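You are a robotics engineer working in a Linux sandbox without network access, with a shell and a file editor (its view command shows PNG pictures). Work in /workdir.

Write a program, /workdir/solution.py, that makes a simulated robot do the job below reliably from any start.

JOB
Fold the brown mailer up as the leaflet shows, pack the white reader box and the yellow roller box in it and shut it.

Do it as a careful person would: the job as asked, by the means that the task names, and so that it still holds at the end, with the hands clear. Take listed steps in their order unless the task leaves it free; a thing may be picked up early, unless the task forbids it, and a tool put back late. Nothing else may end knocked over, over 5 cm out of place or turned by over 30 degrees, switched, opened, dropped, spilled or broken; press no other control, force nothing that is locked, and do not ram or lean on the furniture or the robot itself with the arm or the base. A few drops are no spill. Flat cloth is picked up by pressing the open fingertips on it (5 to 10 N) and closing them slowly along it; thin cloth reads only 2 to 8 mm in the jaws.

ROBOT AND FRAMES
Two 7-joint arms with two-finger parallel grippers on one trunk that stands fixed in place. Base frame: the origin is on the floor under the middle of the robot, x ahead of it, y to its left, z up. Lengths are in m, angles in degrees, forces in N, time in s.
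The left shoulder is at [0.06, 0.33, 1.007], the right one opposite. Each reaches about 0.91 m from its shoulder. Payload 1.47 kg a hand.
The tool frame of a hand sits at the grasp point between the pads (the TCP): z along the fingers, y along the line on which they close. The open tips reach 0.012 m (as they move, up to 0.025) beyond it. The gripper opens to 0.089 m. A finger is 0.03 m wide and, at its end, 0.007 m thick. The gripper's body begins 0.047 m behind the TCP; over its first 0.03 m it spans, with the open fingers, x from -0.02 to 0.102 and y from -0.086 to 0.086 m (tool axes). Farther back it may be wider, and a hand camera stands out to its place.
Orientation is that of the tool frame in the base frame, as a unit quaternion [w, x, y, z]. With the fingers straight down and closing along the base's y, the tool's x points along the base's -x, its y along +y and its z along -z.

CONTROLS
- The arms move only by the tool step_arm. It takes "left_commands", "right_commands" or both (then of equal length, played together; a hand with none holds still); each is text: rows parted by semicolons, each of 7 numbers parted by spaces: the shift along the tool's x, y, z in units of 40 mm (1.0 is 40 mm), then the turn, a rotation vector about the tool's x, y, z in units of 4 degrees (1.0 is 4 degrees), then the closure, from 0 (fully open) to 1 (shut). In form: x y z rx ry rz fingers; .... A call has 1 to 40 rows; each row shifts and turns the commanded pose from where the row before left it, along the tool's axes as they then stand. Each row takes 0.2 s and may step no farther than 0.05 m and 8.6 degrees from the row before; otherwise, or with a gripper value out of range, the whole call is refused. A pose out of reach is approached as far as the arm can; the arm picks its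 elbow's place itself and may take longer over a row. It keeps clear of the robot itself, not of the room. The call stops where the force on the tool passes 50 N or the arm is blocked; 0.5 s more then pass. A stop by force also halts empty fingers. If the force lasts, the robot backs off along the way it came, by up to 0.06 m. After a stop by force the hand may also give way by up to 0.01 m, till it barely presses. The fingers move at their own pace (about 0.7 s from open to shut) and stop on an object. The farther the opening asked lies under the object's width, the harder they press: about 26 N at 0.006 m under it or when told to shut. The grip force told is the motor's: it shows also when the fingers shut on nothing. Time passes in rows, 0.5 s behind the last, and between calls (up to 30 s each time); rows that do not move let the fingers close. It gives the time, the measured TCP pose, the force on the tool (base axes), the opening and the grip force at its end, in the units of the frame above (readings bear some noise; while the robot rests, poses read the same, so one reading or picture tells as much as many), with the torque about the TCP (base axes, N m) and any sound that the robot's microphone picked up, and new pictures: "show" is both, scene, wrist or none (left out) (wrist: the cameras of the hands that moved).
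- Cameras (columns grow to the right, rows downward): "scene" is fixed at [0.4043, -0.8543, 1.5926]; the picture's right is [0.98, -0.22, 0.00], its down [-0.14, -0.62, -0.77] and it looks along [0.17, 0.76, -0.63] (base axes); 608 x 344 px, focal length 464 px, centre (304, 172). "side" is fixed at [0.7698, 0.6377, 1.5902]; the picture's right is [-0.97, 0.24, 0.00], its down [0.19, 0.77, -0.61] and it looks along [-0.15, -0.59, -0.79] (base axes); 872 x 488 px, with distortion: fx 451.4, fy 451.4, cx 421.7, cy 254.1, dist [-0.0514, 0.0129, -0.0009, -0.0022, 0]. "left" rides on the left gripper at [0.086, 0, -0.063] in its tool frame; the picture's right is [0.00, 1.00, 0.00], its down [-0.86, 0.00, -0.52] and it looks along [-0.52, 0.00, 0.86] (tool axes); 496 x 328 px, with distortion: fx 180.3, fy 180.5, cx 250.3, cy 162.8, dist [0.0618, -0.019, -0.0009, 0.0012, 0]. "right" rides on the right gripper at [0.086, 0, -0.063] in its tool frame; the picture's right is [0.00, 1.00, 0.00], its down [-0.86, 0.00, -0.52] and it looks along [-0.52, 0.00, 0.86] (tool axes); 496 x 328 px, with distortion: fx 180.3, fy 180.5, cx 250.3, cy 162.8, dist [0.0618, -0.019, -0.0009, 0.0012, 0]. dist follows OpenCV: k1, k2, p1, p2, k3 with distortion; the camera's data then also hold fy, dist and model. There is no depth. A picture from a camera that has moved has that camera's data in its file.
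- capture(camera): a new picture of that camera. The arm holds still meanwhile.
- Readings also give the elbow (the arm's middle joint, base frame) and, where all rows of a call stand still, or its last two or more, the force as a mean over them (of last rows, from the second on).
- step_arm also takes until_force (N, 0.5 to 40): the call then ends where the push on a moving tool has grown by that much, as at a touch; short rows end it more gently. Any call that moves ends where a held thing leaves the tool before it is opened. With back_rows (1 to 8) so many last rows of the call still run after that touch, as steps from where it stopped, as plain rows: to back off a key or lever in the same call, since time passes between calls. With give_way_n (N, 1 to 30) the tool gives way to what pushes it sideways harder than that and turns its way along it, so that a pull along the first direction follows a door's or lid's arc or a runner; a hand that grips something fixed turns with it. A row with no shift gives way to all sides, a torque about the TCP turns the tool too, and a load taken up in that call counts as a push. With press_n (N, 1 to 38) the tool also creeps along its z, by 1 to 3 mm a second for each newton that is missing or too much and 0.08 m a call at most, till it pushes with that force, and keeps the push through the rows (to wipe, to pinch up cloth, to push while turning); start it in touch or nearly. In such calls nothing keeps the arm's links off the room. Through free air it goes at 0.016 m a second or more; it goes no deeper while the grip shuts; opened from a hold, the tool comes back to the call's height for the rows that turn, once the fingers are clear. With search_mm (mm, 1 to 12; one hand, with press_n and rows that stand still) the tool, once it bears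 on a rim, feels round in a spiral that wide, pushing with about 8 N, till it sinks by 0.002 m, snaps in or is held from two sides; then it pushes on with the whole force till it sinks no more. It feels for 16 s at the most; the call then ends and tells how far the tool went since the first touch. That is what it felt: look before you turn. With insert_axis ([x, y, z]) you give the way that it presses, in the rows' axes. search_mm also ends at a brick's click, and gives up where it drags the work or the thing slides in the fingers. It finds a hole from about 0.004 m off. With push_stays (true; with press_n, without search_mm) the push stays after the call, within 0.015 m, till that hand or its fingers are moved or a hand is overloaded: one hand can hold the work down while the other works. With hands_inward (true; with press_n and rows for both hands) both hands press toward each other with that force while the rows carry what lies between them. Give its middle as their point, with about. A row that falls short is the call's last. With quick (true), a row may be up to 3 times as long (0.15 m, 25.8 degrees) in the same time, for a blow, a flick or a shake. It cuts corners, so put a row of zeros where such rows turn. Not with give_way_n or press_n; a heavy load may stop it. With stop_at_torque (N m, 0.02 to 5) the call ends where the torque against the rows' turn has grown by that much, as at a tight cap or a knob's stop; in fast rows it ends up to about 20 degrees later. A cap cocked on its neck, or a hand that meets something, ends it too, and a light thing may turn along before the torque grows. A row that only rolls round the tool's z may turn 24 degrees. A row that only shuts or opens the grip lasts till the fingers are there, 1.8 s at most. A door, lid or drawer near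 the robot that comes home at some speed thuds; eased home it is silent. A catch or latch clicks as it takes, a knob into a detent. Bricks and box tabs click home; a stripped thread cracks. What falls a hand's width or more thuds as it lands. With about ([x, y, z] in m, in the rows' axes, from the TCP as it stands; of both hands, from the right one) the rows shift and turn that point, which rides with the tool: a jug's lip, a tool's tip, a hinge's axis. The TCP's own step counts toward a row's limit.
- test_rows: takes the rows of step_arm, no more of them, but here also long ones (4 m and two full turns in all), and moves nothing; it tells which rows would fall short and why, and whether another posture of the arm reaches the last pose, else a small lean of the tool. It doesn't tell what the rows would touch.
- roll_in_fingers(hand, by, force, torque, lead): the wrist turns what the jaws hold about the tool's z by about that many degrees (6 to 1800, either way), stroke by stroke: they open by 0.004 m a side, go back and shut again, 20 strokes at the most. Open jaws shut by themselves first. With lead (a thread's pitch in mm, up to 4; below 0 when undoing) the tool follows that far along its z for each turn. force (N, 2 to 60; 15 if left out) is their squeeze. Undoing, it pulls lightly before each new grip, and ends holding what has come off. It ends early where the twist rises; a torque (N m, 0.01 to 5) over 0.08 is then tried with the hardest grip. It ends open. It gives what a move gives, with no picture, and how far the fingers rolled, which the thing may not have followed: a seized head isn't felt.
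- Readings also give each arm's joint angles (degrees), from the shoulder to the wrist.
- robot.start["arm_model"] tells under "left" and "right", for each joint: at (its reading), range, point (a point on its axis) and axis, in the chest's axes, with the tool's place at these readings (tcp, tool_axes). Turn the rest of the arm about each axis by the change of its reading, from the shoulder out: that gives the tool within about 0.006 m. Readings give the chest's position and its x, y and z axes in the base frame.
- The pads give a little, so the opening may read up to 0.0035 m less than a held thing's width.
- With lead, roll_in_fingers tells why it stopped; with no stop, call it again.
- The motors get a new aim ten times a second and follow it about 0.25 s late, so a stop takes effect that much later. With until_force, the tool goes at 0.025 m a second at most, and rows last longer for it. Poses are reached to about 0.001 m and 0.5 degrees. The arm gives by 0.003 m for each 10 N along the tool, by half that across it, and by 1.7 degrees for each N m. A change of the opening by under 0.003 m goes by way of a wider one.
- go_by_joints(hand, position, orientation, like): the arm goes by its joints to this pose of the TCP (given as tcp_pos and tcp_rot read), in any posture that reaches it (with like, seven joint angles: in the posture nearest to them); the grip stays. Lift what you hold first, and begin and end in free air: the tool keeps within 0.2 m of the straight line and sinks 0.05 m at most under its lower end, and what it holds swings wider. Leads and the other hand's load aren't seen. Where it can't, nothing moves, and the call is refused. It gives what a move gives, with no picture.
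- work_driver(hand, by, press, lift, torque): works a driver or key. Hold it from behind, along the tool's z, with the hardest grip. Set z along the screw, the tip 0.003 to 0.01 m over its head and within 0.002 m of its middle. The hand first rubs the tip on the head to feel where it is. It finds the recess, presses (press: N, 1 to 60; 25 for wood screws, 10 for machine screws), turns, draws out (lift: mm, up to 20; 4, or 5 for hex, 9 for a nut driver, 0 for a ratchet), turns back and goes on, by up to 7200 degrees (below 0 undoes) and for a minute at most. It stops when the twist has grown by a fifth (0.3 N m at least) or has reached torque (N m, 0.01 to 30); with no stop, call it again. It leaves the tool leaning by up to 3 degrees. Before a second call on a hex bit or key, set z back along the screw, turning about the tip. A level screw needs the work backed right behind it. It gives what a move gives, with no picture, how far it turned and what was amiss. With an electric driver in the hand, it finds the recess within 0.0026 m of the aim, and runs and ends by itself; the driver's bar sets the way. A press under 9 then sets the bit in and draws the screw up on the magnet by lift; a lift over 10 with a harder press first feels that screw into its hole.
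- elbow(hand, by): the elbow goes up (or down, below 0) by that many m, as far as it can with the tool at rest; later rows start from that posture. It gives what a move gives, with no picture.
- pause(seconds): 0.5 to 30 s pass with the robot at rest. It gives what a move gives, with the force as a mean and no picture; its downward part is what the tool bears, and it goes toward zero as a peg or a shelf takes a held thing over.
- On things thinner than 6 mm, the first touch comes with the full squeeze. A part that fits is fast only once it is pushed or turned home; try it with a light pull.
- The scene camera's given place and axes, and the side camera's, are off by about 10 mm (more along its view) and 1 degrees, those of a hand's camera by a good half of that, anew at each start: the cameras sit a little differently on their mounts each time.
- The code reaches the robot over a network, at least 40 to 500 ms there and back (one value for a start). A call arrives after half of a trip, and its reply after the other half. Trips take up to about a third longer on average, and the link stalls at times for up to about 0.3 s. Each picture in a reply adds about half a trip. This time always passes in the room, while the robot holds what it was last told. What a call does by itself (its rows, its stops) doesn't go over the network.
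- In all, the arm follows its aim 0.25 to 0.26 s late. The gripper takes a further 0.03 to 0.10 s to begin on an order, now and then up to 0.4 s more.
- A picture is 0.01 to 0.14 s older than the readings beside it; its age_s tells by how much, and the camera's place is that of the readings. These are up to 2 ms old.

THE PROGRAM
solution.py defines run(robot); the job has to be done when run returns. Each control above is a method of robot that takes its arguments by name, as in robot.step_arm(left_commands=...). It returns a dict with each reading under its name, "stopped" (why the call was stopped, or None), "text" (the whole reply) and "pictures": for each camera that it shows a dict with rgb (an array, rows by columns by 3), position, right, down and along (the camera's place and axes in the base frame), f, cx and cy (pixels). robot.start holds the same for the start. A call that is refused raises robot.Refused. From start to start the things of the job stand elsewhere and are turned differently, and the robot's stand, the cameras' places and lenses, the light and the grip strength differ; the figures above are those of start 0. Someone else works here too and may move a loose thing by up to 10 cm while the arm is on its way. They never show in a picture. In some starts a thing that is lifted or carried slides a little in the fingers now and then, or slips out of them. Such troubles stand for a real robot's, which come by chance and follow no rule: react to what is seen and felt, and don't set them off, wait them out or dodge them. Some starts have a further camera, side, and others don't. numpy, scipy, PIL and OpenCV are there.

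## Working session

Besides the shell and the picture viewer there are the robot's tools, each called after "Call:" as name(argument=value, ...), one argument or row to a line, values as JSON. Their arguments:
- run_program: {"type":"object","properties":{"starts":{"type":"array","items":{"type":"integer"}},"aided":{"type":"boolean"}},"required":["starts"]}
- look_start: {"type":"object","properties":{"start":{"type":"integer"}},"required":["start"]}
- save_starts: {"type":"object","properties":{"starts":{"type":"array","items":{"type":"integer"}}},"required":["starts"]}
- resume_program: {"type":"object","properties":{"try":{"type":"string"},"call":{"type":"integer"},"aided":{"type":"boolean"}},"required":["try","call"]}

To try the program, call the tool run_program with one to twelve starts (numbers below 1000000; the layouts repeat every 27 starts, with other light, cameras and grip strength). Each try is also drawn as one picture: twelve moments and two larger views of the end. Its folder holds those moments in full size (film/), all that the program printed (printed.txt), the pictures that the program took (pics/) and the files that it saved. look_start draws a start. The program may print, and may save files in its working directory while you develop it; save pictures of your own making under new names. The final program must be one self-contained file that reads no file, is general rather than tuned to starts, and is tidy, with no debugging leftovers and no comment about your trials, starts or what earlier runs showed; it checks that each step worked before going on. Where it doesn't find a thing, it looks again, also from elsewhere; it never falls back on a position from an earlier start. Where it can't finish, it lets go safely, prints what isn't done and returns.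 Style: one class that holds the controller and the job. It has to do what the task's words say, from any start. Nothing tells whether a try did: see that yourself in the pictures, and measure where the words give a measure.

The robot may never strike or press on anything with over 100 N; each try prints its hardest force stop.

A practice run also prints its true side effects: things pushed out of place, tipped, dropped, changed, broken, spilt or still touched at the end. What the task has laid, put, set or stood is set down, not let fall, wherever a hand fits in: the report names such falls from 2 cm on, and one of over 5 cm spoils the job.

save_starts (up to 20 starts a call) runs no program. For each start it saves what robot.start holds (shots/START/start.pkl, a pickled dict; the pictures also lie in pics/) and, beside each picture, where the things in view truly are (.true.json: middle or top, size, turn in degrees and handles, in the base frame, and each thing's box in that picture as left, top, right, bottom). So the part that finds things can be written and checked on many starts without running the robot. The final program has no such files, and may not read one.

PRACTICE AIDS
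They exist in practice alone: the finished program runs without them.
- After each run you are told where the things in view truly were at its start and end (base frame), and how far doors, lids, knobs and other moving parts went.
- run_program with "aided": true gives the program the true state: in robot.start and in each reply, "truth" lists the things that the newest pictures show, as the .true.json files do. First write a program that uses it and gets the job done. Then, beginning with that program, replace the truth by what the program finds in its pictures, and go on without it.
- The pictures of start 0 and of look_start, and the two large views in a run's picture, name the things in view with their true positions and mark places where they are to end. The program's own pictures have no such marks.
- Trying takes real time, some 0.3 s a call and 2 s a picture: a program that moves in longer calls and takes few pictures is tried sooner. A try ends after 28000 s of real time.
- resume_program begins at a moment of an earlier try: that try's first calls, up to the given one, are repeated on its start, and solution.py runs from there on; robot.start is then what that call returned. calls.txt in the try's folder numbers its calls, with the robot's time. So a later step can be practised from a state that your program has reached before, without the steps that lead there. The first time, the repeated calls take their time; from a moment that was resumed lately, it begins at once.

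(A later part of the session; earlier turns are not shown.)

```bash
cd /workdir && cat dev.py && cat steps.py && cat solution.py
```

```text
import numpy as np, os, sys, time
from scipy.spatial.transform import Rotation as Rot
np.set_printoptions(suppress=True,precision=1,linewidth=200)
DOWN=np.diag([-1.,1,-1])
def Rz(a): return Rot.from_euler('z',a,degrees=True).as_matrix()
def Ry(a): return Rot.from_euler('y',a,degrees=True).as_matrix()
def Rx(a): return Rot.from_euler('x',a,degrees=True).as_matrix()
def tipz(g):
    w=0.0889*(1-g)/2
    y=w-0.0090
    return np.sqrt(0.055**2-y*y)-0.04204+0.012
def ori(cam,lean=0,to=0):
    """fingers down, camera side towards azimuth cam (mailer frame), hand leaning towards azimuth 'to'"""
    return Rz(to)@Ry(lean)@Rz(-to)@Rz(cam-180)@DOWN
from kin import Arm
class C:
    def __init__(s,robot):
        s.r=robot; s.last=robot.start; s.g={h:(1. if s.last[h+'_opening']<0.003 else max(0,1-s.last[h+'_opening']/0.0889)) for h in('left','right')}
        s.cmd={h:s.pose(h) for h in s.g}; s.lost={h:True for h in s.g}; s.T={}; s.upd(s.last)
        import pickle; st=robot.start if 'arm_model' in robot.start else pickle.load(open('/workdir/shots/0/start.pkl','rb'))
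        s.arm={h:Arm(st['arm_model'][h],np.array(st['chest position'])) for h in s.g}
    def upd(s,rep):
        t=rep.get('truth')
        if t is None: return []
        if isinstance(t,dict): t=t['things']
        for x in t: s.T[x['name']]=x
        return t
    def frame(s,c=None,yaw=None):
        m=s.T.get('brown mailer')
        if c is None: c=m['centre'];yaw=m['yaw']
        s.O=np.array([c[0],c[1],0.74]); s.M=Rz(yaw)
    def see(s,*cams,tag=''):
        out={}
        for c in cams:
            for x in s.upd(s.r.capture(camera=c)):
                if 'now' in x: out[x['name'][13:]]=x['now']
                if x['name']=='brown mailer': out['M']=(x['centre'],x['yaw'],x['tilt'])
        if out: print('SEE',tag,{k:v for k,v in out.items() if k=='M' or abs(v)>0.5})
    def pose(s,h):
        q=s.last[h+'_tcp_rot']
        return np.array(s.last[h+'_tcp_pos']),Rot.from_quat([q[1],q[2],q[3],q[0]]).as_matrix()
    def tip(s,h,off=(0,0,0)):
        p,R=s.pose(h); g=1-s.last[h+'_opening']/0.0889
        return s.M.T@(p+R@(np.array(off)/1000+[0,0,tipz(g)])-s.O)*1000
    def W(s,p,R,g,off=(0,0,0)):
        """waypoint: point (tip centre + off, mm, tool axes) at p (mm, mailer frame)"""
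        Rw=s.M@R
        return (s.O+s.M@np.array(p,float)/1000-Rw@(np.array(off)/1000+[0,0,tipz(g)]),Rw,g)
    def play(s,left=None,right=None,step=0.04,ang=8.5,tag='',**kw):
        paths={h:w for h,w in(('left',left),('right',right)) if w}
        n=max(len(w) for w in paths.values())
        rows={h:[] for h in paths}; cur={h:(*s.cmd[h],s.g[h]) for h in paths}
        for i in range(n):
            tg={h:w[min(i,len(w)-1)] for h,w in paths.items()}
            rv={h:Rot.from_matrix(cur[h][1].T@tg[h][1]).as_rotvec() for h in paths}
            k=int(max(max(1,np.ceil(np.linalg.norm(tg[h][0]-cur[h][0])/step-1e-6),np.ceil(np.degrees(np.linalg.norm(rv[h]))/(23.5 if np.linalg.norm(rv[h][:2])<1e-5 else ang)-1e-6)) for h in paths))
            for h in paths:
                Rc=cur[h][1]
                for j in range(k):
                    d=Rc.T@(tg[h][0]-cur[h][0])/k/0.04
                    rows[h].append(' '.join('%.5f'%x for x in [*d,*(np.degrees(rv[h])/k/4),tg[h][2]]))
                    Rc=Rc@Rot.from_rotvec(rv[h]/k).as_matrix()
                cur[h]=tg[h]
        N=len(next(iter(rows.values())))
        for a in range(0,N,40):
            s.last=s.r.step_arm(**{h+'_commands':';'.join(r[a:a+40]) for h,r in rows.items()},**kw)
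            if s.last['stopped']: break
        if 'held thing left' in (s.last['stopped'] or ''):
            print('   (left the tool: again)')
            for h in s.g: s.cmd[h]=s.pose(h) if h in paths else s.cmd[h]
            return s.play(left,right,step,ang,tag,**kw)
        if s.last['stopped'] and 'until_force' not in kw: print('STOP',s.last['stopped']); s.see('side'); raise SystemExit
        for h in paths:
            s.g[h]=cur[h][2]; p,R=s.pose(h)
            e=np.linalg.norm(p-cur[h][0])*1000; ea=np.degrees(Rot.from_matrix(R.T@cur[h][1]).magnitude())
            bad=bool(s.last['stopped']) or 'press_n' in kw or 'out of reach' in s.last['text']
            free=np.linalg.norm(s.last[h+'_force'])<2
            if bad: s.cmd[h]=(p,R); s.lost[h]=True
            elif s.lost[h] and free: s.cmd[h]=(p,R); s.lost[h]=False
            else: s.cmd[h]=cur[h][:2]
            if s.verbose: print(tag,h[0],'tip',s.tip(h),'err',s.M.T@(p-cur[h][0])*1000,'%.1f'%ea,'F',s.M.T@s.last[h+'_force'],'op %.1f'%(s.last[h+'_opening']*1000),'t',s.last['clock'],(s.last['stopped'] or '')[:60])
        for l in s.last['text'].split('\n'):
            if 'reach' in l or 'sound' in l or 'heard' in l or 'click' in l or ('stopped' in l and 'as much as was asked' not in l): print('   !!',l[:200])
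    track=True; verbose=True
    def joints(s,h,w,like=None):
        if like is None:
            q,e=s.arm[h].natural(w[0],w[1]); like=[float(x) for x in np.degrees(q)]; print('like',np.degrees(q),e)
        q=Rot.from_matrix(w[1]).as_quat()
        s.last=s.r.go_by_joints(hand=h,position=[float(x) for x in w[0]],orientation=[float(q[3]),*map(float,q[:3])],like=like)
        s.cmd[h]=s.pose(h); print('joints',h,s.last[h+'_joint angles'],s.tip(h),s.last['clock'])

    def here(s,h,d=(0,0,0)):
        return (s.cmd[h][0]+s.M@np.array(d,float)/1000,s.cmd[h][1],s.g[h])
    def axis(s,h,d):
        return [float(x) for x in s.cmd[h][1].T@s.M@np.array(d,float)]
    def ang(s,*names):
        T={x['name']:x for x in s.upd(s.last)}; return [T.get('brown mailer '+n,{}).get('now') for n in names]
    def F(s,h): return s.M.T@s.last[h+'_force']

    def locate(s,*cams):
        """mailer frame from the true pivots"""
        PV={'back wall':(0,56.6),'front wall':(0,-56.5),'left outer wall':(-98.3,0),'right outer wall':(98.3,0)}
        T={}
        for c in cams or ('side',):
            for x in s.upd(s.r.capture(camera=c)): T[x['name']]=x
        m=T.get('brown mailer')
        if m is None: print('NO MAILER') if hasattr(s.r,'work_driver') else 0; return
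        ys=[]
        for n,x in T.items():
            k=n[13:]
            if k in('left outer wall','right outer wall','left wall top','right wall top','left inner wall','right inner wall'):
                d=(np.array(x['pivot'])-m['centre'])[:2]*(1 if k[0]=='r' else -1); ys.append(d*np.linalg.norm(d))
        yaw=m['yaw']
        if ys:
            d=np.sum(ys,0); y=np.degrees(np.arctan2(d[1],d[0])); yaw+=np.clip((y-yaw+180)%360-180,-.5,.5)
        s.frame(m['centre'],yaw); print('LOC',m['centre'],'%.1f'%yaw,m['tilt'],{n[13:]:x['now'] for n,x in T.items() if abs(x.get('now',0))>.5},'t',s.last['clock'])
    def hold(s,h,p,R,g,f=25,up=4,other=None,want=(0,0)):
        """p = tip centre on the card; lands the lowest corner"""
        w=44.5*(1-g)+4.6; z=2.5+15*abs(R[2,0])+w*abs(R[2,1])
        s.play(**{h:[s.W([p[0],p[1],z+up],R,g)]},**(other or {}))
        out=s.M.T@(s.cmd[h][0]-s.arm[h].P[0]); out=out[:2]/np.linalg.norm(out[:2])
        d=np.r_[-.25*f*out-.5*np.array(want),0]
        s.play(**{h:[s.here(h,d*k) for k in(0,0,0,.3,.6,1,1,1)]},press_n=f,push_stays=True,insert_axis=s.axis(h,[0,0,-1]))
        print('hold',h,s.tip(h),s.F(h))
        for k in range(2):
            e=s.F(h)[:2]-want
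            if np.linalg.norm(e)<5: break
            d=[*(e*.45),0]
            s.play(**{h:[s.here(h,d)]*3},press_n=f,push_stays=True,insert_axis=s.axis(h,[0,0,-1]))
            print(' trim',np.array(d),s.tip(h),s.F(h))
def look(d,cam):
    """hand along d (tip->wrist), camera side nearest to cam"""
    z=-np.array(d,float); z/=np.linalg.norm(z); x=np.array(cam,float); x-=z*(x@z); x/=np.linalg.norm(x)
    return np.column_stack([x,np.cross(z,x),z])
def sind(a): return np.sin(np.radians(a))
def cosd(a): return np.cos(np.radians(a))
CORN=np.array([[x,y,-h] for x in(-15,15) for y,h in((4.6,0),(-4.6,0),(11.5,7.5),(-11.5,7.5))])
def touch(p,n,R):
    """tip centre such that the closed fingers just reach the plane through p, pushing along n"""
    n=np.array(n,float); n/=np.linalg.norm(n)
    return np.array(p,float)-n*(CORN@R.T@n).max()
def mir(s,p): return np.array([s*p[0],*p[1:]],float)
def mirR(s,R): return R if s>0 else np.diag([-1.,1,1])@R@np.diag([1.,-1,1])
def slerp(A,B,k): return A@Rot.from_rotvec(k*Rot.from_matrix(A.T@B).as_rotvec()).as_matrix()
HAND={1:'right',-1:'left'}
from dev import *
def settle(c,h,z,off):
    for k in range(3):
        e=z-c.tip(h,off)[2]
        if abs(e)<.25: break
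        c.play(**{h:[c.here(h,[0,0,e])]})
def flip(c,A=65,N=10):
    W=c.W; off=(15,0,0); RL=ori(90,15,90); RR=ori(90,1,90); U=30
    c.hold('left',(-15,92),RL,0,f=30,other=dict(right=[W([U,-122,1.2],RR,1,off)]),want=(0,3))
    settle(c,'right',.4,off)
    c.play(right=[c.here('right')]*7,press_n=N,insert_axis=c.axis('right',[0,1,0]))
    t=c.tip('right',off);print('edge',t,c.F('right'),c.F('left'))
    r=min(56.5-t[1],175)
    P=lambda a,r:[U,56.5-r*cosd(a)-1.3*sind(a),1.2+r*sind(a)-1.3*cosd(a)]
    pre=lambda a:np.interp(a,[0,10,35,45,65],[0.5,1.5,2.5,5,20])
    c.play(right=[W(P(a,r-pre(a)),RR,1,off) for a in np.arange(2,A+1,3)])
    print('flip',c.tip('right',off),c.F('right'),c.F('left'),c.ang('front wall','back wall'))
    c.play(right=[W(P(a,r-20),RR,1,off) for a in (55,45)]+[W(P(35,r+5),RR,1,off),W(P(28,r+30),RR,1,off)])
    c.play(left=[c.here('left',[0,0,30]),W([-15,24,50],RL,0)])
    c.play(left=[W([-15,24,z],RL,0) for z in range(40,12,-4)])
def front(c,N=12):
    W=c.W; off=(15,0,0); RL=ori(90,20,90); RR=ori(90,1,90); U=35
    c.hold('left',(-15,24),RL,0,f=30,other=dict(right=[W([U,-128,15],RR,1,off)]),want=(0,3))
    c.locate('side')
    c.play(right=[W([U,-122,1.2],RR,1,off)]); settle(c,'right',.4,off)
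    c.play(right=[c.here('right')]*7,press_n=N,insert_axis=c.axis('right',[0,1,0]))
    t=c.tip('right',off);print('edge',t,c.F('right'))
    P=lambda a,r,u=U:[u,-56.5-r*cosd(a)-1.3*sind(a),1.2+r*sind(a)-1.3*cosd(a)]
    r=min(-56.5-t[1],61)-2; c.play(right=[c.here('right')]) if 0 else 0
    c.play(right=[W(P(a,r),RR,1,off) for a in range(4,57,4)])
    print('lift',c.F('right'),c.ang('front wall'))
    R2=ori(90,35,-90); U=70
    c.play(right=[W(P(56,70),RR,1,off),W(P(30,82,50),ori(90,15,-90),1,off),W([U,-130,20],R2,1,off)]+[W(P(a,52,U),R2,1,off) for a in range(20,151,10)])
    print('over',np.array(P(150,52,U)),c.tip('right',off),c.F('right'),c.ang('front wall','left front ear'))
    c.play(right=[W(P(a,54,U),R2,1,off) for a in range(135,70,-15)]+[W([U,-80,90],R2,1,off)])
    print('free',c.ang('front wall','left front ear','back wall'))
def arcpt(a,r,u): return np.array([u,56.5+r*cosd(a)+1.3*sind(a),1.2+r*sind(a)-1.3*cosd(a)])

def back(c,A=146):
    W=c.W; RL=ori(180,5,180)
    R0=look([.77,0,.64],[-1,0,0]); R1=look([.88,.15,.45],[-.3,0,1])
    T=lambda a,r,u,R:W(touch(arcpt(a,r,u),[0,-sind(a),cosd(a)],R),R,1)
    c.play(left=[c.here('left',[0,0,25]),W([-60,0,90],ori(120),.2),W([-205,0,70],RL,.2)],right=[W([140,-80,110],ori(90,15,-45),1),W([230,60,110],ori(140,20,0),1),W([150,228,90],R0,1)])
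    c.hold('left',(-205,0),RL,.2,f=25,other=dict(right=[W([115,228,50],R0,1),W([100,228,34],R0,1),W([76,228,33],R0,1)]))
    print('under',c.F('right'),c.ang('back wall','lid'))
    c.play(right=[T(a,r,66,slerp(R0,R1,k)) for a,r,k in((25,182,.3),(35,182,.7),(45,182,1),(55,182,1),(65,182,1))])
    print('65',c.F('right'),c.ang('back wall','lid','tuck flap','right lid wing','left outer wall')); c.see('side','scene')
    c.play(right=[T(a,r,60,R1) for a,r in((75,182),(85,180),(95,170),(105,158),(115,146),(125,135),(133,130),(140,130),(A,130),(A+4,130))])
    print('over',c.F('right'),c.ang('back wall','lid','tuck flap','right lid wing','left outer wall','right back ear','front wall')); c.see('side','scene')
    c.play(right=[T(a,r,60,R1) for a,r in((135,130),(120,140),(105,155),(90,165),(75,170),(65,170))]+[W([190,130,170],R1,1)])
    print('free',c.ang('back wall','lid','tuck flap','right lid wing','right back ear','front wall'))
def ear(c,s,k,E=150):
    """s side, k=+1 back, -1 front"""
    h=HAND[s]; W=lambda p,R:c.W(mir(s,p),mirR(s,R),1); names=[h+(' back' if k>0 else ' front')+' ear','back wall' if k>0 else 'front wall']
    z=24 if k>0 else 20
    def P(e,r,R,lean):
        n=np.array([-sind(e),-k*cosd(e),0]); p=np.array([95+r*cosd(e),k*(56.5+z*np.tan(np.radians(lean))-r*sind(e)),z])
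        return touch(p-1.3*n,n,R)
    if k>0: RR=lambda e:ori(np.interp(e,[0,120],[0,-25]),np.interp(e,[0,45,135],[30,30,15]),np.interp(e,[0,60,150],[0,0,-70])); r=lambda e:np.interp(e,[0,60,100],[52,45,38])
    else: RR=lambda e:ori(0,12,0); r=lambda e:np.interp(e,[0,60,100],[46,42,38])
    ln=lambda e:np.interp(e,[0,90,150],[0,8,20])
    p0=P(0,r(0),RR(0),15)+[0,k*12,0]
    c.play(**{h:[W(p0+[60,0,90],RR(0)),W(p0+[25,0,45],RR(0)),W(p0,RR(0))]+[W(P(e,r(e),RR(e),ln(e)),RR(e)) for e in range(0,91,15)]})
    print('ear90',c.F(h),c.ang(*names,h+' lid wing','lid'))
    c.play(**{h:[W(P(e,r(e),RR(e),ln(e)),RR(e)) for e in (105,120,135,E)]})
    print('earover',c.F(h),c.ang(*names,h+' lid wing','lid')); c.see('side','scene')
    back=[P(e,r(e),RR(e),ln(e)) for e in (130,110,90,70)]
    c.play(**{h:[W(p,RR(e)) for p,e in zip(back,(130,110,90,70))]+[W(back[-1]+[45,-k*5,70],RR(70))]})
    print('earfree',c.ang(*names))
def begin(c):
    c.joints('left',c.W([-15,92,120],ori(90,15,90),0)); c.joints('right',c.W([30,-130,120],ori(90),1))
import sys; sys.path.insert(0,'/workdir')
from steps import *
def run(robot):
    c=C(robot); c.verbose=False; c.frame([.461,.056],-90.3); c.g['left']=0
    front(c); c.locate('side'); back(c); c.locate('side','scene')
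    c.joints("right",c.W([220,100,130],ori(0,30,0),1)); ear(c,1,1); ear(c,1,-1); c.locate('side','scene','right')
```

```bash
cd /workdir && cat mock.py m.py kin.py util.py layouts.py mont.py; cat runs/021_start25/calls.txt
```

```text
"""kinematic stand-in for the robot: reports hand-hand / hand-table clearance, reach and joint limits per call"""
import numpy as np, pickle, sys, traceback
from scipy.spatial.transform import Rotation as Rot
from scipy.spatial import cKDTree
from kin import Arm
def boxpts(x,y,z,d=7):
    g=[np.linspace(a,b,max(2,int(np.ceil((b-a)/d))+1)) for a,b in(x,y,z)]
    P=np.stack(np.meshgrid(*g,indexing='ij'),-1); m=np.zeros(P.shape[:3],bool)
    m[[0,-1]]=1;m[:,[0,-1]]=1;m[:,:,[0,-1]]=1
    return P[m]
BODY=np.vstack([boxpts((-29,29),(-52,52),(-80,-45)),boxpts((-37,37),(-50,50),(-150,-80)),boxpts((-58,-33),(-18,18),(-112,-77)),
  boxpts((72,108),(-14,14),(-95,-60)),boxpts((37,58),(-5,5),(-122,-103)),boxpts((58,80),(-5,5),(-107,-88))])
def tipz(g):
    y=0.0889*(1-g)/2-0.0090
    return np.sqrt(0.055**2-y*y)-0.04204+0.012
def hand(g):
    w=44.45*(1-g); t=tipz(g)*1000; P=[BODY]
    for s in(1,-1):
        for B in (boxpts((-15,15),(w,w+4.6),(t-7.5,t),4),boxpts((-15,15),(w,w+11.5),(t-41,t-7.5),5),boxpts((-11,11),(w+4,w+22),(t-52,t-41)),boxpts((-9,9),(w+10,53+.77*w),(t-66-.2*w,t-52-.2*w))):
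            P.append(B*[1,s,1])
    return np.vstack(P)/1000
def seg(a,b,r): n=int(np.linalg.norm(b-a)/.012)+2; return np.c_[np.linspace(a,b,n),np.full(n,r)]
def links(arm,q):
    p,R,P,A=arm.fk(q); z=R[:,2]
    A=A.copy(); A[4]*=-np.sign(A[4]@(P[3]-P[5])); side=P[5]+A[5]*.075*arm.sg
    return np.vstack([seg(p-.16*z,p-.25*z,.039),seg(p-.245*z,P[5],.041),seg(P[5],side,.040),seg(side,side-A[4]*.08,.032),seg(side-A[4]*.08,P[5]-A[4]*.18,.038),seg(P[5]-A[4]*.17,P[5]-A[4]*.34,.047),seg(P[5]-A[4]*.34,P[3],.055),seg(P[3],P[0],.06)])
class Refused(Exception): pass
class Mock:
    Refused=Refused
    def __init__(s,start=25,verbose=True):
        s.start=pickle.load(open(f'/workdir/shots/{start}/start.pkl','rb')); st=s.start; s.verbose=verbose
        s.arm={h:Arm(st['arm_model'][h],np.array(st['chest position'])) for h in('left','right')}
        for h,a in s.arm.items(): a.sg=-1 if h=='right' else 1
        s.q={h:np.radians(st[h+'_joint angles']) for h in s.arm}; s.g={h:0. for h in s.arm}; s.t=0; s.n=0
        s.cmd={h:s.arm[h].fk(s.q[h])[:2] for h in s.arm}; s.log=[]; s.obst=None
    def reply(s):
        r=dict(stopped=None,text='',clock=round(s.t,1),pictures={})
        for h in s.arm:
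            p,R=s.cmd[h]; q=Rot.from_matrix(R).as_quat()
            r.update({h+'_tcp_pos':list(p),h+'_tcp_rot':[q[3],*q[:3]],h+'_force':[0,0,0],h+'_moment':[0,0,0],h+'_opening':.0889*(1-s.g[h]),h+'_grip_force':0,h+'_joint angles':list(np.round(np.degrees(s.q[h]),1))})
        return r
    def clear(s):
        H={h:hand(s.g[h])@s.cmd[h][1].T+s.cmd[h][0] for h in s.arm}; L={h:links(s.arm[h],s.q[h]) for h in s.arm}
        T={h:cKDTree(H[h]) for h in H}
        d=T['left'].query(H['right'],distance_upper_bound=.1)[0].min()
        dl=min((T[a].query(L[b][:,:3])[0]-L[b][:,3]).min() for a,b in(('left','right'),('right','left')))
        dl=min(dl,(np.linalg.norm(L['left'][:,None,:3]-L['right'][None,:,:3],axis=2)-L['left'][:,None,3]-L['right'][None,:,3]).min())
        n=len(BODY)
        return [min(d,.099)*1000,dl*1000]+[(min(H[h][:n,2].min(),(L[h][:,2]-L[h][:,3]).min())-.74)*1000 for h in H]+[(min(H[h][:,0].min(),(L[h][:30,0]-L[h][:30,3]).min()))*1000 for h in H]
    def note(s,what,cl,err):
        s.n+=1; cl=np.min(cl,0); st=[f for f in traceback.extract_stack() if f.filename.endswith(('steps.py','solution.py')) and f.name not in('move','play','run','hold','call')]
        where='%s:%d'%(st[-1].name,st[-1].lineno) if st else ''
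        s.log.append((where,cl,err,{h:np.degrees(s.q[h]) for h in s.q}))
        if s.verbose: print('%3d %-16s t%5.0f hands %3.0f arms %4.0f bodyz %4.0f %4.0f minx %4.0f %4.0f'%(s.n,where,s.t,*cl),'IKERR %.0f'%(err*1000) if err>.001 else '',*[np.round(np.degrees(s.q[h])).astype(int) for h in what])
    def step_arm(s,**kw):
        rows={h:np.array([[float(x) for x in r.split()] for r in kw[h+'_commands'].split(';')]) for h in s.arm if kw.get(h+'_commands')}
        n=len(next(iter(rows.values()))); cl=[]; err=0
        for i in range(n):
            for h,r in rows.items():
                p,R=s.cmd[h]; assert np.linalg.norm(r[i,:3])<=1.2501 and np.linalg.norm(r[i,3:6])*4<=(24.01 if abs(r[i,3:5]).max()<1e-4 else 8.601),r[i]
                s.cmd[h]=(p+R@r[i,:3]*.04,R@Rot.from_rotvec(np.radians(r[i,3:6]*4)).as_matrix()); s.g[h]=r[i,6]
                s.q[h],e=s.arm[h].ik(*s.cmd[h],s.q[h],pref=s.q[h][2]*.8,it=25); err=max(err,e)
            if i%2==1 or i==n-1: cl.append(s.clear())
        s.t+=.2*n+.9; s.note(rows,cl,err); return s.reply()
    def go_by_joints(s,hand,position,orientation,like):
        o=orientation; s.cmd[hand]=(np.array(position),Rot.from_quat([*o[1:],o[0]]).as_matrix())
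        s.q[hand],e=s.arm[hand].ik(*s.cmd[hand],np.radians(like)); s.t+=4; s.note([hand],[s.clear()],e); return s.reply()
    def capture(s,camera): return s.reply()
    def pause(s,seconds): return s.reply()
import sys; sys.path.insert(0,'/workdir')
from mock import Mock
from steps import *
r=Mock(); c=C(r); c.verbose=False; c.frame([.46,.057],-90)
import builtins,steps,dev
steps.print=dev.print=lambda *a,**k:None
for f in sys.argv[1:]: eval(f if '(' in f else f+'(c)')
import numpy as np
from scipy.spatial.transform import Rotation as Rot
def axrot(a,t):
    K=np.array([[0,-a[2],a[1]],[a[2],0,-a[0]],[-a[1],a[0],0]])
    return np.eye(3)+np.sin(t)*K+(1-np.cos(t))*K@K
class Arm:
    def __init__(s,m,chest):
        s.at=np.radians(m['at']); s.rng=np.radians(m['range']); s.P=np.array(m['point'])+chest
        s.A=np.array(m['axis']); s.A/=np.linalg.norm(s.A,axis=1)[:,None]
        s.tcp=np.array(m['tcp'])+chest; s.R=Rot.from_matrix(np.array(m['tool_axes']).T).as_matrix()
    def fk(s,q):
        R=np.eye(3);t=np.zeros(3);P=[];A=[]
        for i in range(7):
            P.append(R@s.P[i]+t);A.append(R@s.A[i])
            Ri=axrot(s.A[i],q[i]-s.at[i]); t=t+R@(s.P[i]-Ri@s.P[i]); R=R@Ri
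        return R@s.tcp+t,R@s.R,np.array(P),np.array(A)
    def ik(s,p,R,q,pref=None,it=60):
        q=np.array(q,float)
        for k in range(it):
            p0,R0,P,A=s.fk(q)
            e=np.r_[p-p0,0.2*Rot.from_matrix(R@R0.T).as_rotvec()]
            J=np.vstack([np.cross(A,p0-P).T,0.2*A.T])
            Ji=J.T@np.linalg.inv(J@J.T+1e-4*np.eye(6))
            dq=Ji@e
            if pref is not None and k<it-12:
                g=np.zeros(7); g[2]=pref-q[2]; dq+=0.5*(np.eye(7)-Ji@J)@g
            m=np.abs(dq).max()
            q=np.clip(q+dq*min(1,0.4/max(m,1e-9)),s.rng[:,0],s.rng[:,1])
            if m<1e-4: break
        return q,np.linalg.norm(e)
    def natural(s,p,R,pref=0):
        sg=np.sign(s.A[0][2]); d=p-s.P[0]; a=np.arctan2(d[1],d[0]); best=None
        for j7 in (0,-2,2):
            q,e=s.ik(p,R,[sg*a,0.5,0,1.4,0,0.9,j7],pref)
            c=e*1000+abs(q[4])*.2+abs(q[6])*.05
            if best is None or c<best[0]: best=(c,q,e)
        return best[1],best[2]
import json,numpy as np,cv2
from PIL import Image
def load(f):
    p=json.load(open(f.replace('.png','.json')))
    for k in('position','right','down','along'):p[k]=np.array(p[k])
    p['rgb']=np.array(Image.open(f).convert('RGB'));return p
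def proj(p,X):
    X=np.asarray(X,float);d=X-p['position'];z=d@p['along'];x=d@p['right']/z;y=d@p['down']/z
    k1,k2,p1,p2,k3=p.get('dist',[0]*5);r=x*x+y*y;k=1+k1*r+k2*r*r+k3*r**3
    xd=x*k+2*p1*x*y+p2*(r+2*x*x);yd=y*k+p1*(r+2*y*y)+2*p2*x*y
    return np.stack([p['f']*xd+p['cx'],p.get('fy',p['f'])*yd+p['cy']],-1)
def rect(p,c,yaw,ur,vr,z,res=0.0005):
    a=np.radians(yaw);U=np.array([np.cos(a),np.sin(a),0]);V=np.array([-np.sin(a),np.cos(a),0])
    u,v=np.meshgrid(np.arange(ur[0],ur[1],res),np.arange(vr[1],vr[0],-res))
    X=np.array([c[0],c[1],z])+u[...,None]*U+v[...,None]*V
    m=proj(p,X).astype(np.float32)
    return cv2.remap(p['rgb'],m[...,0],m[...,1],cv2.INTER_CUBIC)
import json,glob,numpy as np,cv2
EDGE={**{s:.30 for s in (5,6,8,13,15,20,21,22,23,24)},**{s:.345 for s in (1,3,4,7,9,10,12,14,16,18,25)},**{s:.395 for s in (0,2,11,17,19)},26:.44}
half=[(0,-116.7),(122,-114),(147,-99),(147,-59.5),(159,-57.5),(224.5,-51),(227,-41),(227,41),(224.5,51),(159,57.5),(147,59.5),(147,99),(122,114),(95,117),(86.6,121),(110,131),(128,149),(138,167),(138,203),(86.6,221),(82,227),(82,259),(75,275),(60,281),(0,281)]
OUT=np.array(half+[(-u,v) for u,v in half[::-1]])/1000
def things(s):
    T={}
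    for f in glob.glob(f'/workdir/shots/{s}/pics/*.true.json'):
        for t in json.load(open(f))['things']: T[t['name']]=t
    return T
def R2(a): a=np.radians(a); return np.array([[np.cos(a),-np.sin(a)],[np.sin(a),np.cos(a)]])
if __name__=='__main__':
    tiles=[]
    for s in range(27):
        T=things(s); im=np.full((230,330,3),255,np.uint8)
        px=lambda P:np.int32(np.c_[165-(P[:,1]-.03)*330,225-(P[:,0]-.18)*310])
        m=T['brown mailer']; e=EDGE[s]
        cv2.fillPoly(im,[px(np.array([[e,-1],[e,1],[2,1],[2,-1]]))],(230,230,190))
        cv2.line(im,*map(tuple,px(np.array([[e+.43,-1],[e+.43,1]]))),(0,0,0))
        cv2.fillPoly(im,[px(OUT@R2(m['yaw']).T+m['centre'][:2])],(90,150,200))
        for n,t in T.items():
            if 'size' in t and 'mailer' not in n:
                b=np.array([[1,1],[1,-1],[-1,-1],[-1,1]])*np.array(t['size'][:2])/2
                col=(0,220,255) if 'yellow' in n else (255,255,255) if 'white' in n else (90,90,90)
                cv2.fillPoly(im,[px(b@R2(t['yaw']).T+t['centre'][:2])],col); cv2.polylines(im,[px(b@R2(t['yaw']).T+t['centre'][:2])],1,(0,0,0))
        cv2.putText(im,'%d (%.2f,%.2f) %d'%(s,*m['centre'][:2],m['yaw']),(3,14),0,.5,(0,0,255)); im[:,-1]=0; im[-1]=0
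        tiles.append(im)
    tiles+=[tiles[0]*0]
    cv2.imwrite('v/a.png',np.vstack([np.hstack(tiles[i:i+4]) for i in range(0,28,4)]))
import sys
from PIL import Image, ImageDraw
# usage: mont.py out cols scale files...(file[:x0,y0,x1,y1][@rot])
out,cols,sc=sys.argv[1],int(sys.argv[2]),float(sys.argv[3])
ims=[]
for f in sys.argv[4:]:
    rot=0
    if '@' in f: f,rot=f.split('@'); rot=int(rot)
    box=None
    if ':' in f: f,b=f.split(':'); box=tuple(map(int,b.split(',')))
    im=Image.open(f).convert('RGB')
    if box: im=im.crop(box)
    if rot: im=im.rotate(rot,expand=True)
    im=im.resize((int(im.width*sc),int(im.height*sc)),Image.LANCZOS)
    ImageDraw.Draw(im).text((3,3),f.split('/')[-1],fill='red')
    ims.append(im)
W=max(i.width for i in ims);H=max(i.height for i in ims)
M=Image.new('RGB',(W*cols,H*((len(ims)+cols-1)//cols)))
for k,i in enumerate(ims): M.paste(i,(k%cols*W,k//cols*H))
M.save(out)
1 0.2 s capture
2 4.7 s go_by_joints
3 9.5 s go_by_joints
4 10.9 s step_arm
5 12.9 s step_arm
6 14.0 s step_arm
7 15.1 s step_arm
8 16.1 s step_arm
9 18.4 s step_arm
10 23.7 s step_arm
11 26.1 s step_arm
12 27.5 s step_arm
13 29.7 s step_arm
14 31.9 s step_arm
15 34.4 s step_arm
16 34.7 s capture
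17 35.9 s step_arm
18 37.0 s step_arm
19 39.2 s step_arm
20 42.9 s step_arm
21 47.8 s step_arm
22 50.0 s step_arm
23 50.3 s capture
24 55.0 s step_arm
25 56.7 s step_arm
26 59.2 s step_arm
27 61.8 s step_arm
28 62.1 s capture
29 62.6 s capture
30 65.6 s step_arm
31 66.0 s capture
32 66.5 s capture
33 70.0 s step_arm
34 70.3 s capture
35 70.8 s capture
36 75.9 s go_by_joints
37 79.1 s step_arm
38 81.5 s step_arm
39 81.8 s capture
40 82.3 s capture
41 85.5 s step_arm
42 89.1 s step_arm
43 90.8 s step_arm
44 91.1 s capture
45 91.6 s capture
46 94.0 s step_arm
47 94.4 s capture
48 95.0 s capture
49 95.5 s capture
```

```bash
cd /workdir && cat runs/021_start25/printed.txt; ls runs/021_start25 runs/021_start25/pics runs/021_start25/film; ls v
```

```text
hold left [-15.3  24.2   7.1] [-0.6 -1.  28.8]
LOC [0.461, 0.056, 0.741] -90.3 0 {'back wall': 25.8, 'front wall': 1.2, 'left lid wing': 0.6} t 34.4
edge [  35.  -117.2   -0.6] [  1.5 -10.4   1.7]
lift [ 1.8 -6.9  3.3] [59.9]
over [ 70.  -12.1  28.3] [69.4 -8.6 36.9] [  4.7 -10.6  13. ] [144.2, -18.8]
free [73.7, -6.7, 25.4]
LOC [0.462, 0.056, 0.741] -90.0 0 {'back wall': 25.4, 'right front ear': -6.7, 'front wall': 73.7, 'left front ear': -6.7, 'left lid wing': 0.6} t 50.0
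hold left [-205.1   -1.4    3.3] [ 1.5 -2.7 24.5]
under [ 0.1 -0.6 -0.8] [23.6, -0.1]
65 [ 0.9  0.5 -0.4] [None, 6.3, -0.0, 0.2, 2.1]
SEE  {'M': ([0.461, 0.056, 0.748], -90.0, 3), 'left wall top': 0.6, 'left outer wall': 2.3, 'left front ear': -7.2, 'lid': 6.3}
over [-0.1  2.7  2.7] [None, 20.4, -0.2, 0.2, -0.0, -3.7, 70.9]
SEE  {'M': ([0.461, 0.056, 0.742], -90.0, 0), 'right front ear': -6.7, 'lid': 19.9, 'left back ear': -6.2, 'front wall': 70.9, 'right back ear': -6.1}
free [None, None, -0.2, 0.2, -0.6, None]
LOC [0.461, 0.056, 0.742] -90.0 0 {'left back ear': -0.6, 'left front ear': -7.2, 'right back ear': -0.6} t 70.0
like [  6.7  13.7   0.  116.6  38.6  52.7  72. ] 2.425320777660084e-08
joints right [7.0, 14.0, -0.2, 116.4, 38.9, 52.8, 71.8] [219.1 100.4 129.5] 75.9
ear90 [ 0.5  0.5 -0.6] [87.5, None, 0.2, None]
earover [ 0.2 -0.2  0.2] [146.3, 65.6, 0.2, None]
SEE  {'M': ([0.461, 0.056, 0.741], -90.0, 0), 'right back ear': 146.3, 'back wall': 65.6, 'right front ear': -6.6, 'left front ear': -7.2, 'left back ear': -0.6}
earfree [80.3, None]
ear90 [ 7.2 -7.6  7.4] [-0.8, 135.8, None, None]
earover [ 2.4 -2.4  2.9] [-4.2, 128.7, None, None]
SEE  {'M': ([0.476, 0.059, 0.742], -86.0, 0), 'left wall top': 0.7, 'right front ear': -4.2, 'left outer wall': -1.1, 'front wall': 128.7, 'left front ear': -7.1, 'right back ear': 80.2, 'right wall top': 0.7, 'left back ear': -0.6}
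earfree [-0.6, None]
LOC [0.477, 0.059, 0.743] -86.0 1 {'left inner wall': 0.9, 'left wall top': 1.0, 'left outer wall': -2.5, 'right front ear': -0.6, 'left front ear': -7.0, 'left back ear': -0.6, 'right wall top': 0.7, 'right back ear': 80.1} t 94.0
runs/021_start25:
calls.txt
film
film.png
pics
printed.txt
solution.py

runs/021_start25/film:
00_27s.png
01_34s.png
02_50s.png
03_57s.png
04_62s.png
05_66s.png
06_71s.png
07_82s.png
08_82s.png
09_89s.png
10_95s.png
11_96s.png

runs/021_start25/pics:
022_side.json
022_side.png
031_side.json
031_side.png
038_side.json
038_side.png
039_scene.json
039_scene.png
041_side.json
041_side.png
042_scene.json
042_scene.png
044_side.json
044_side.png
045_scene.json
045_scene.png
051_side.json
051_side.png
052_scene.json
052_scene.png
057_side.json
057_side.png
058_scene.json
058_scene.png
060_side.json
060_side.png
061_scene.json
061_scene.png
062_right.json
062_right.png
a.png
b.png
m0.png
m1.png
m2.png
```

View /workdir/start0/pics/000_side.png

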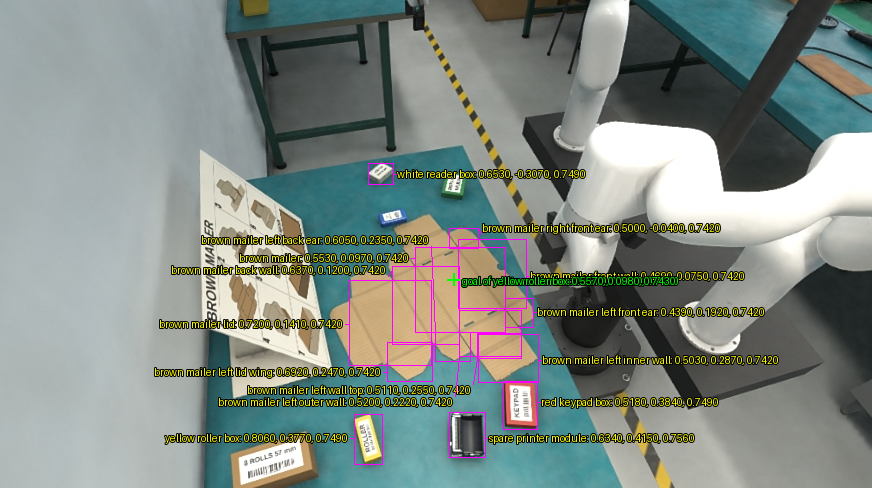

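```bash
cd /workdir && python3 mont.py v/a.png 2 1.6 runs/021_start25/pics/051_side.png:200,100,700,420 runs/021_start25/pics/052_scene.png:100,20,600,340 runs/021_start25/pics/057_side.png:200,100,700,420 runs/021_start25/pics/060_side.png:200,100,700,420
```

```text
(no output)
```

View /workdir/v/a.png

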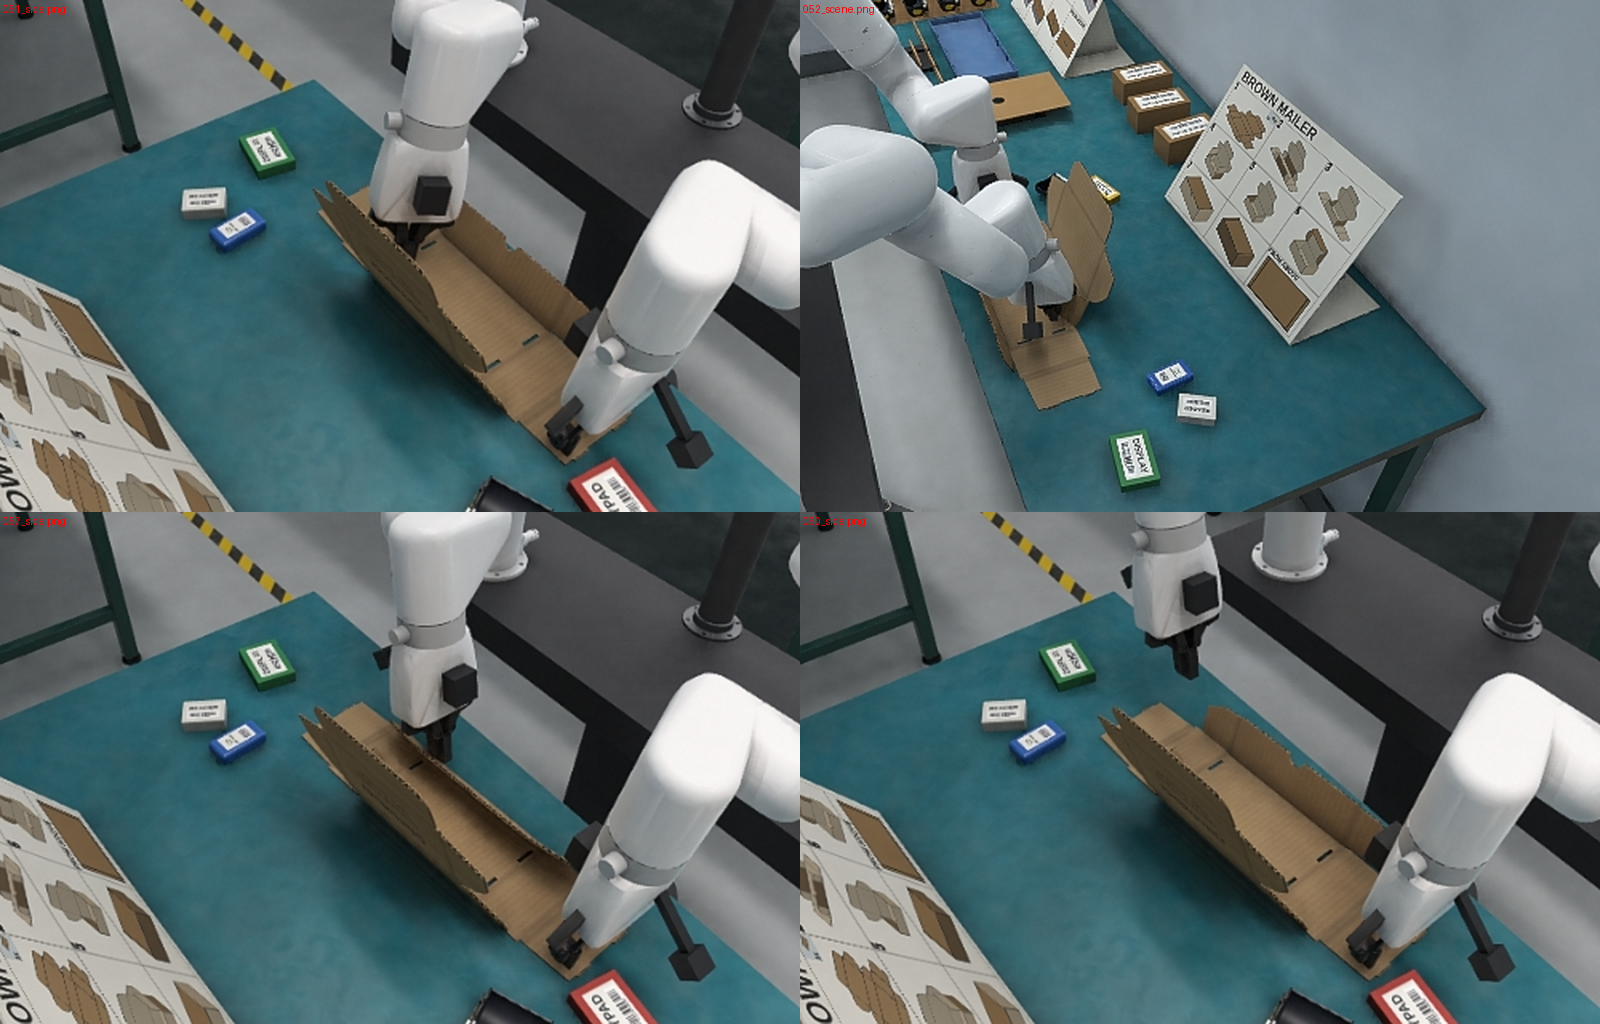

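```bash
cd /workdir && python3 layouts.py
```

```text
(no output)
```

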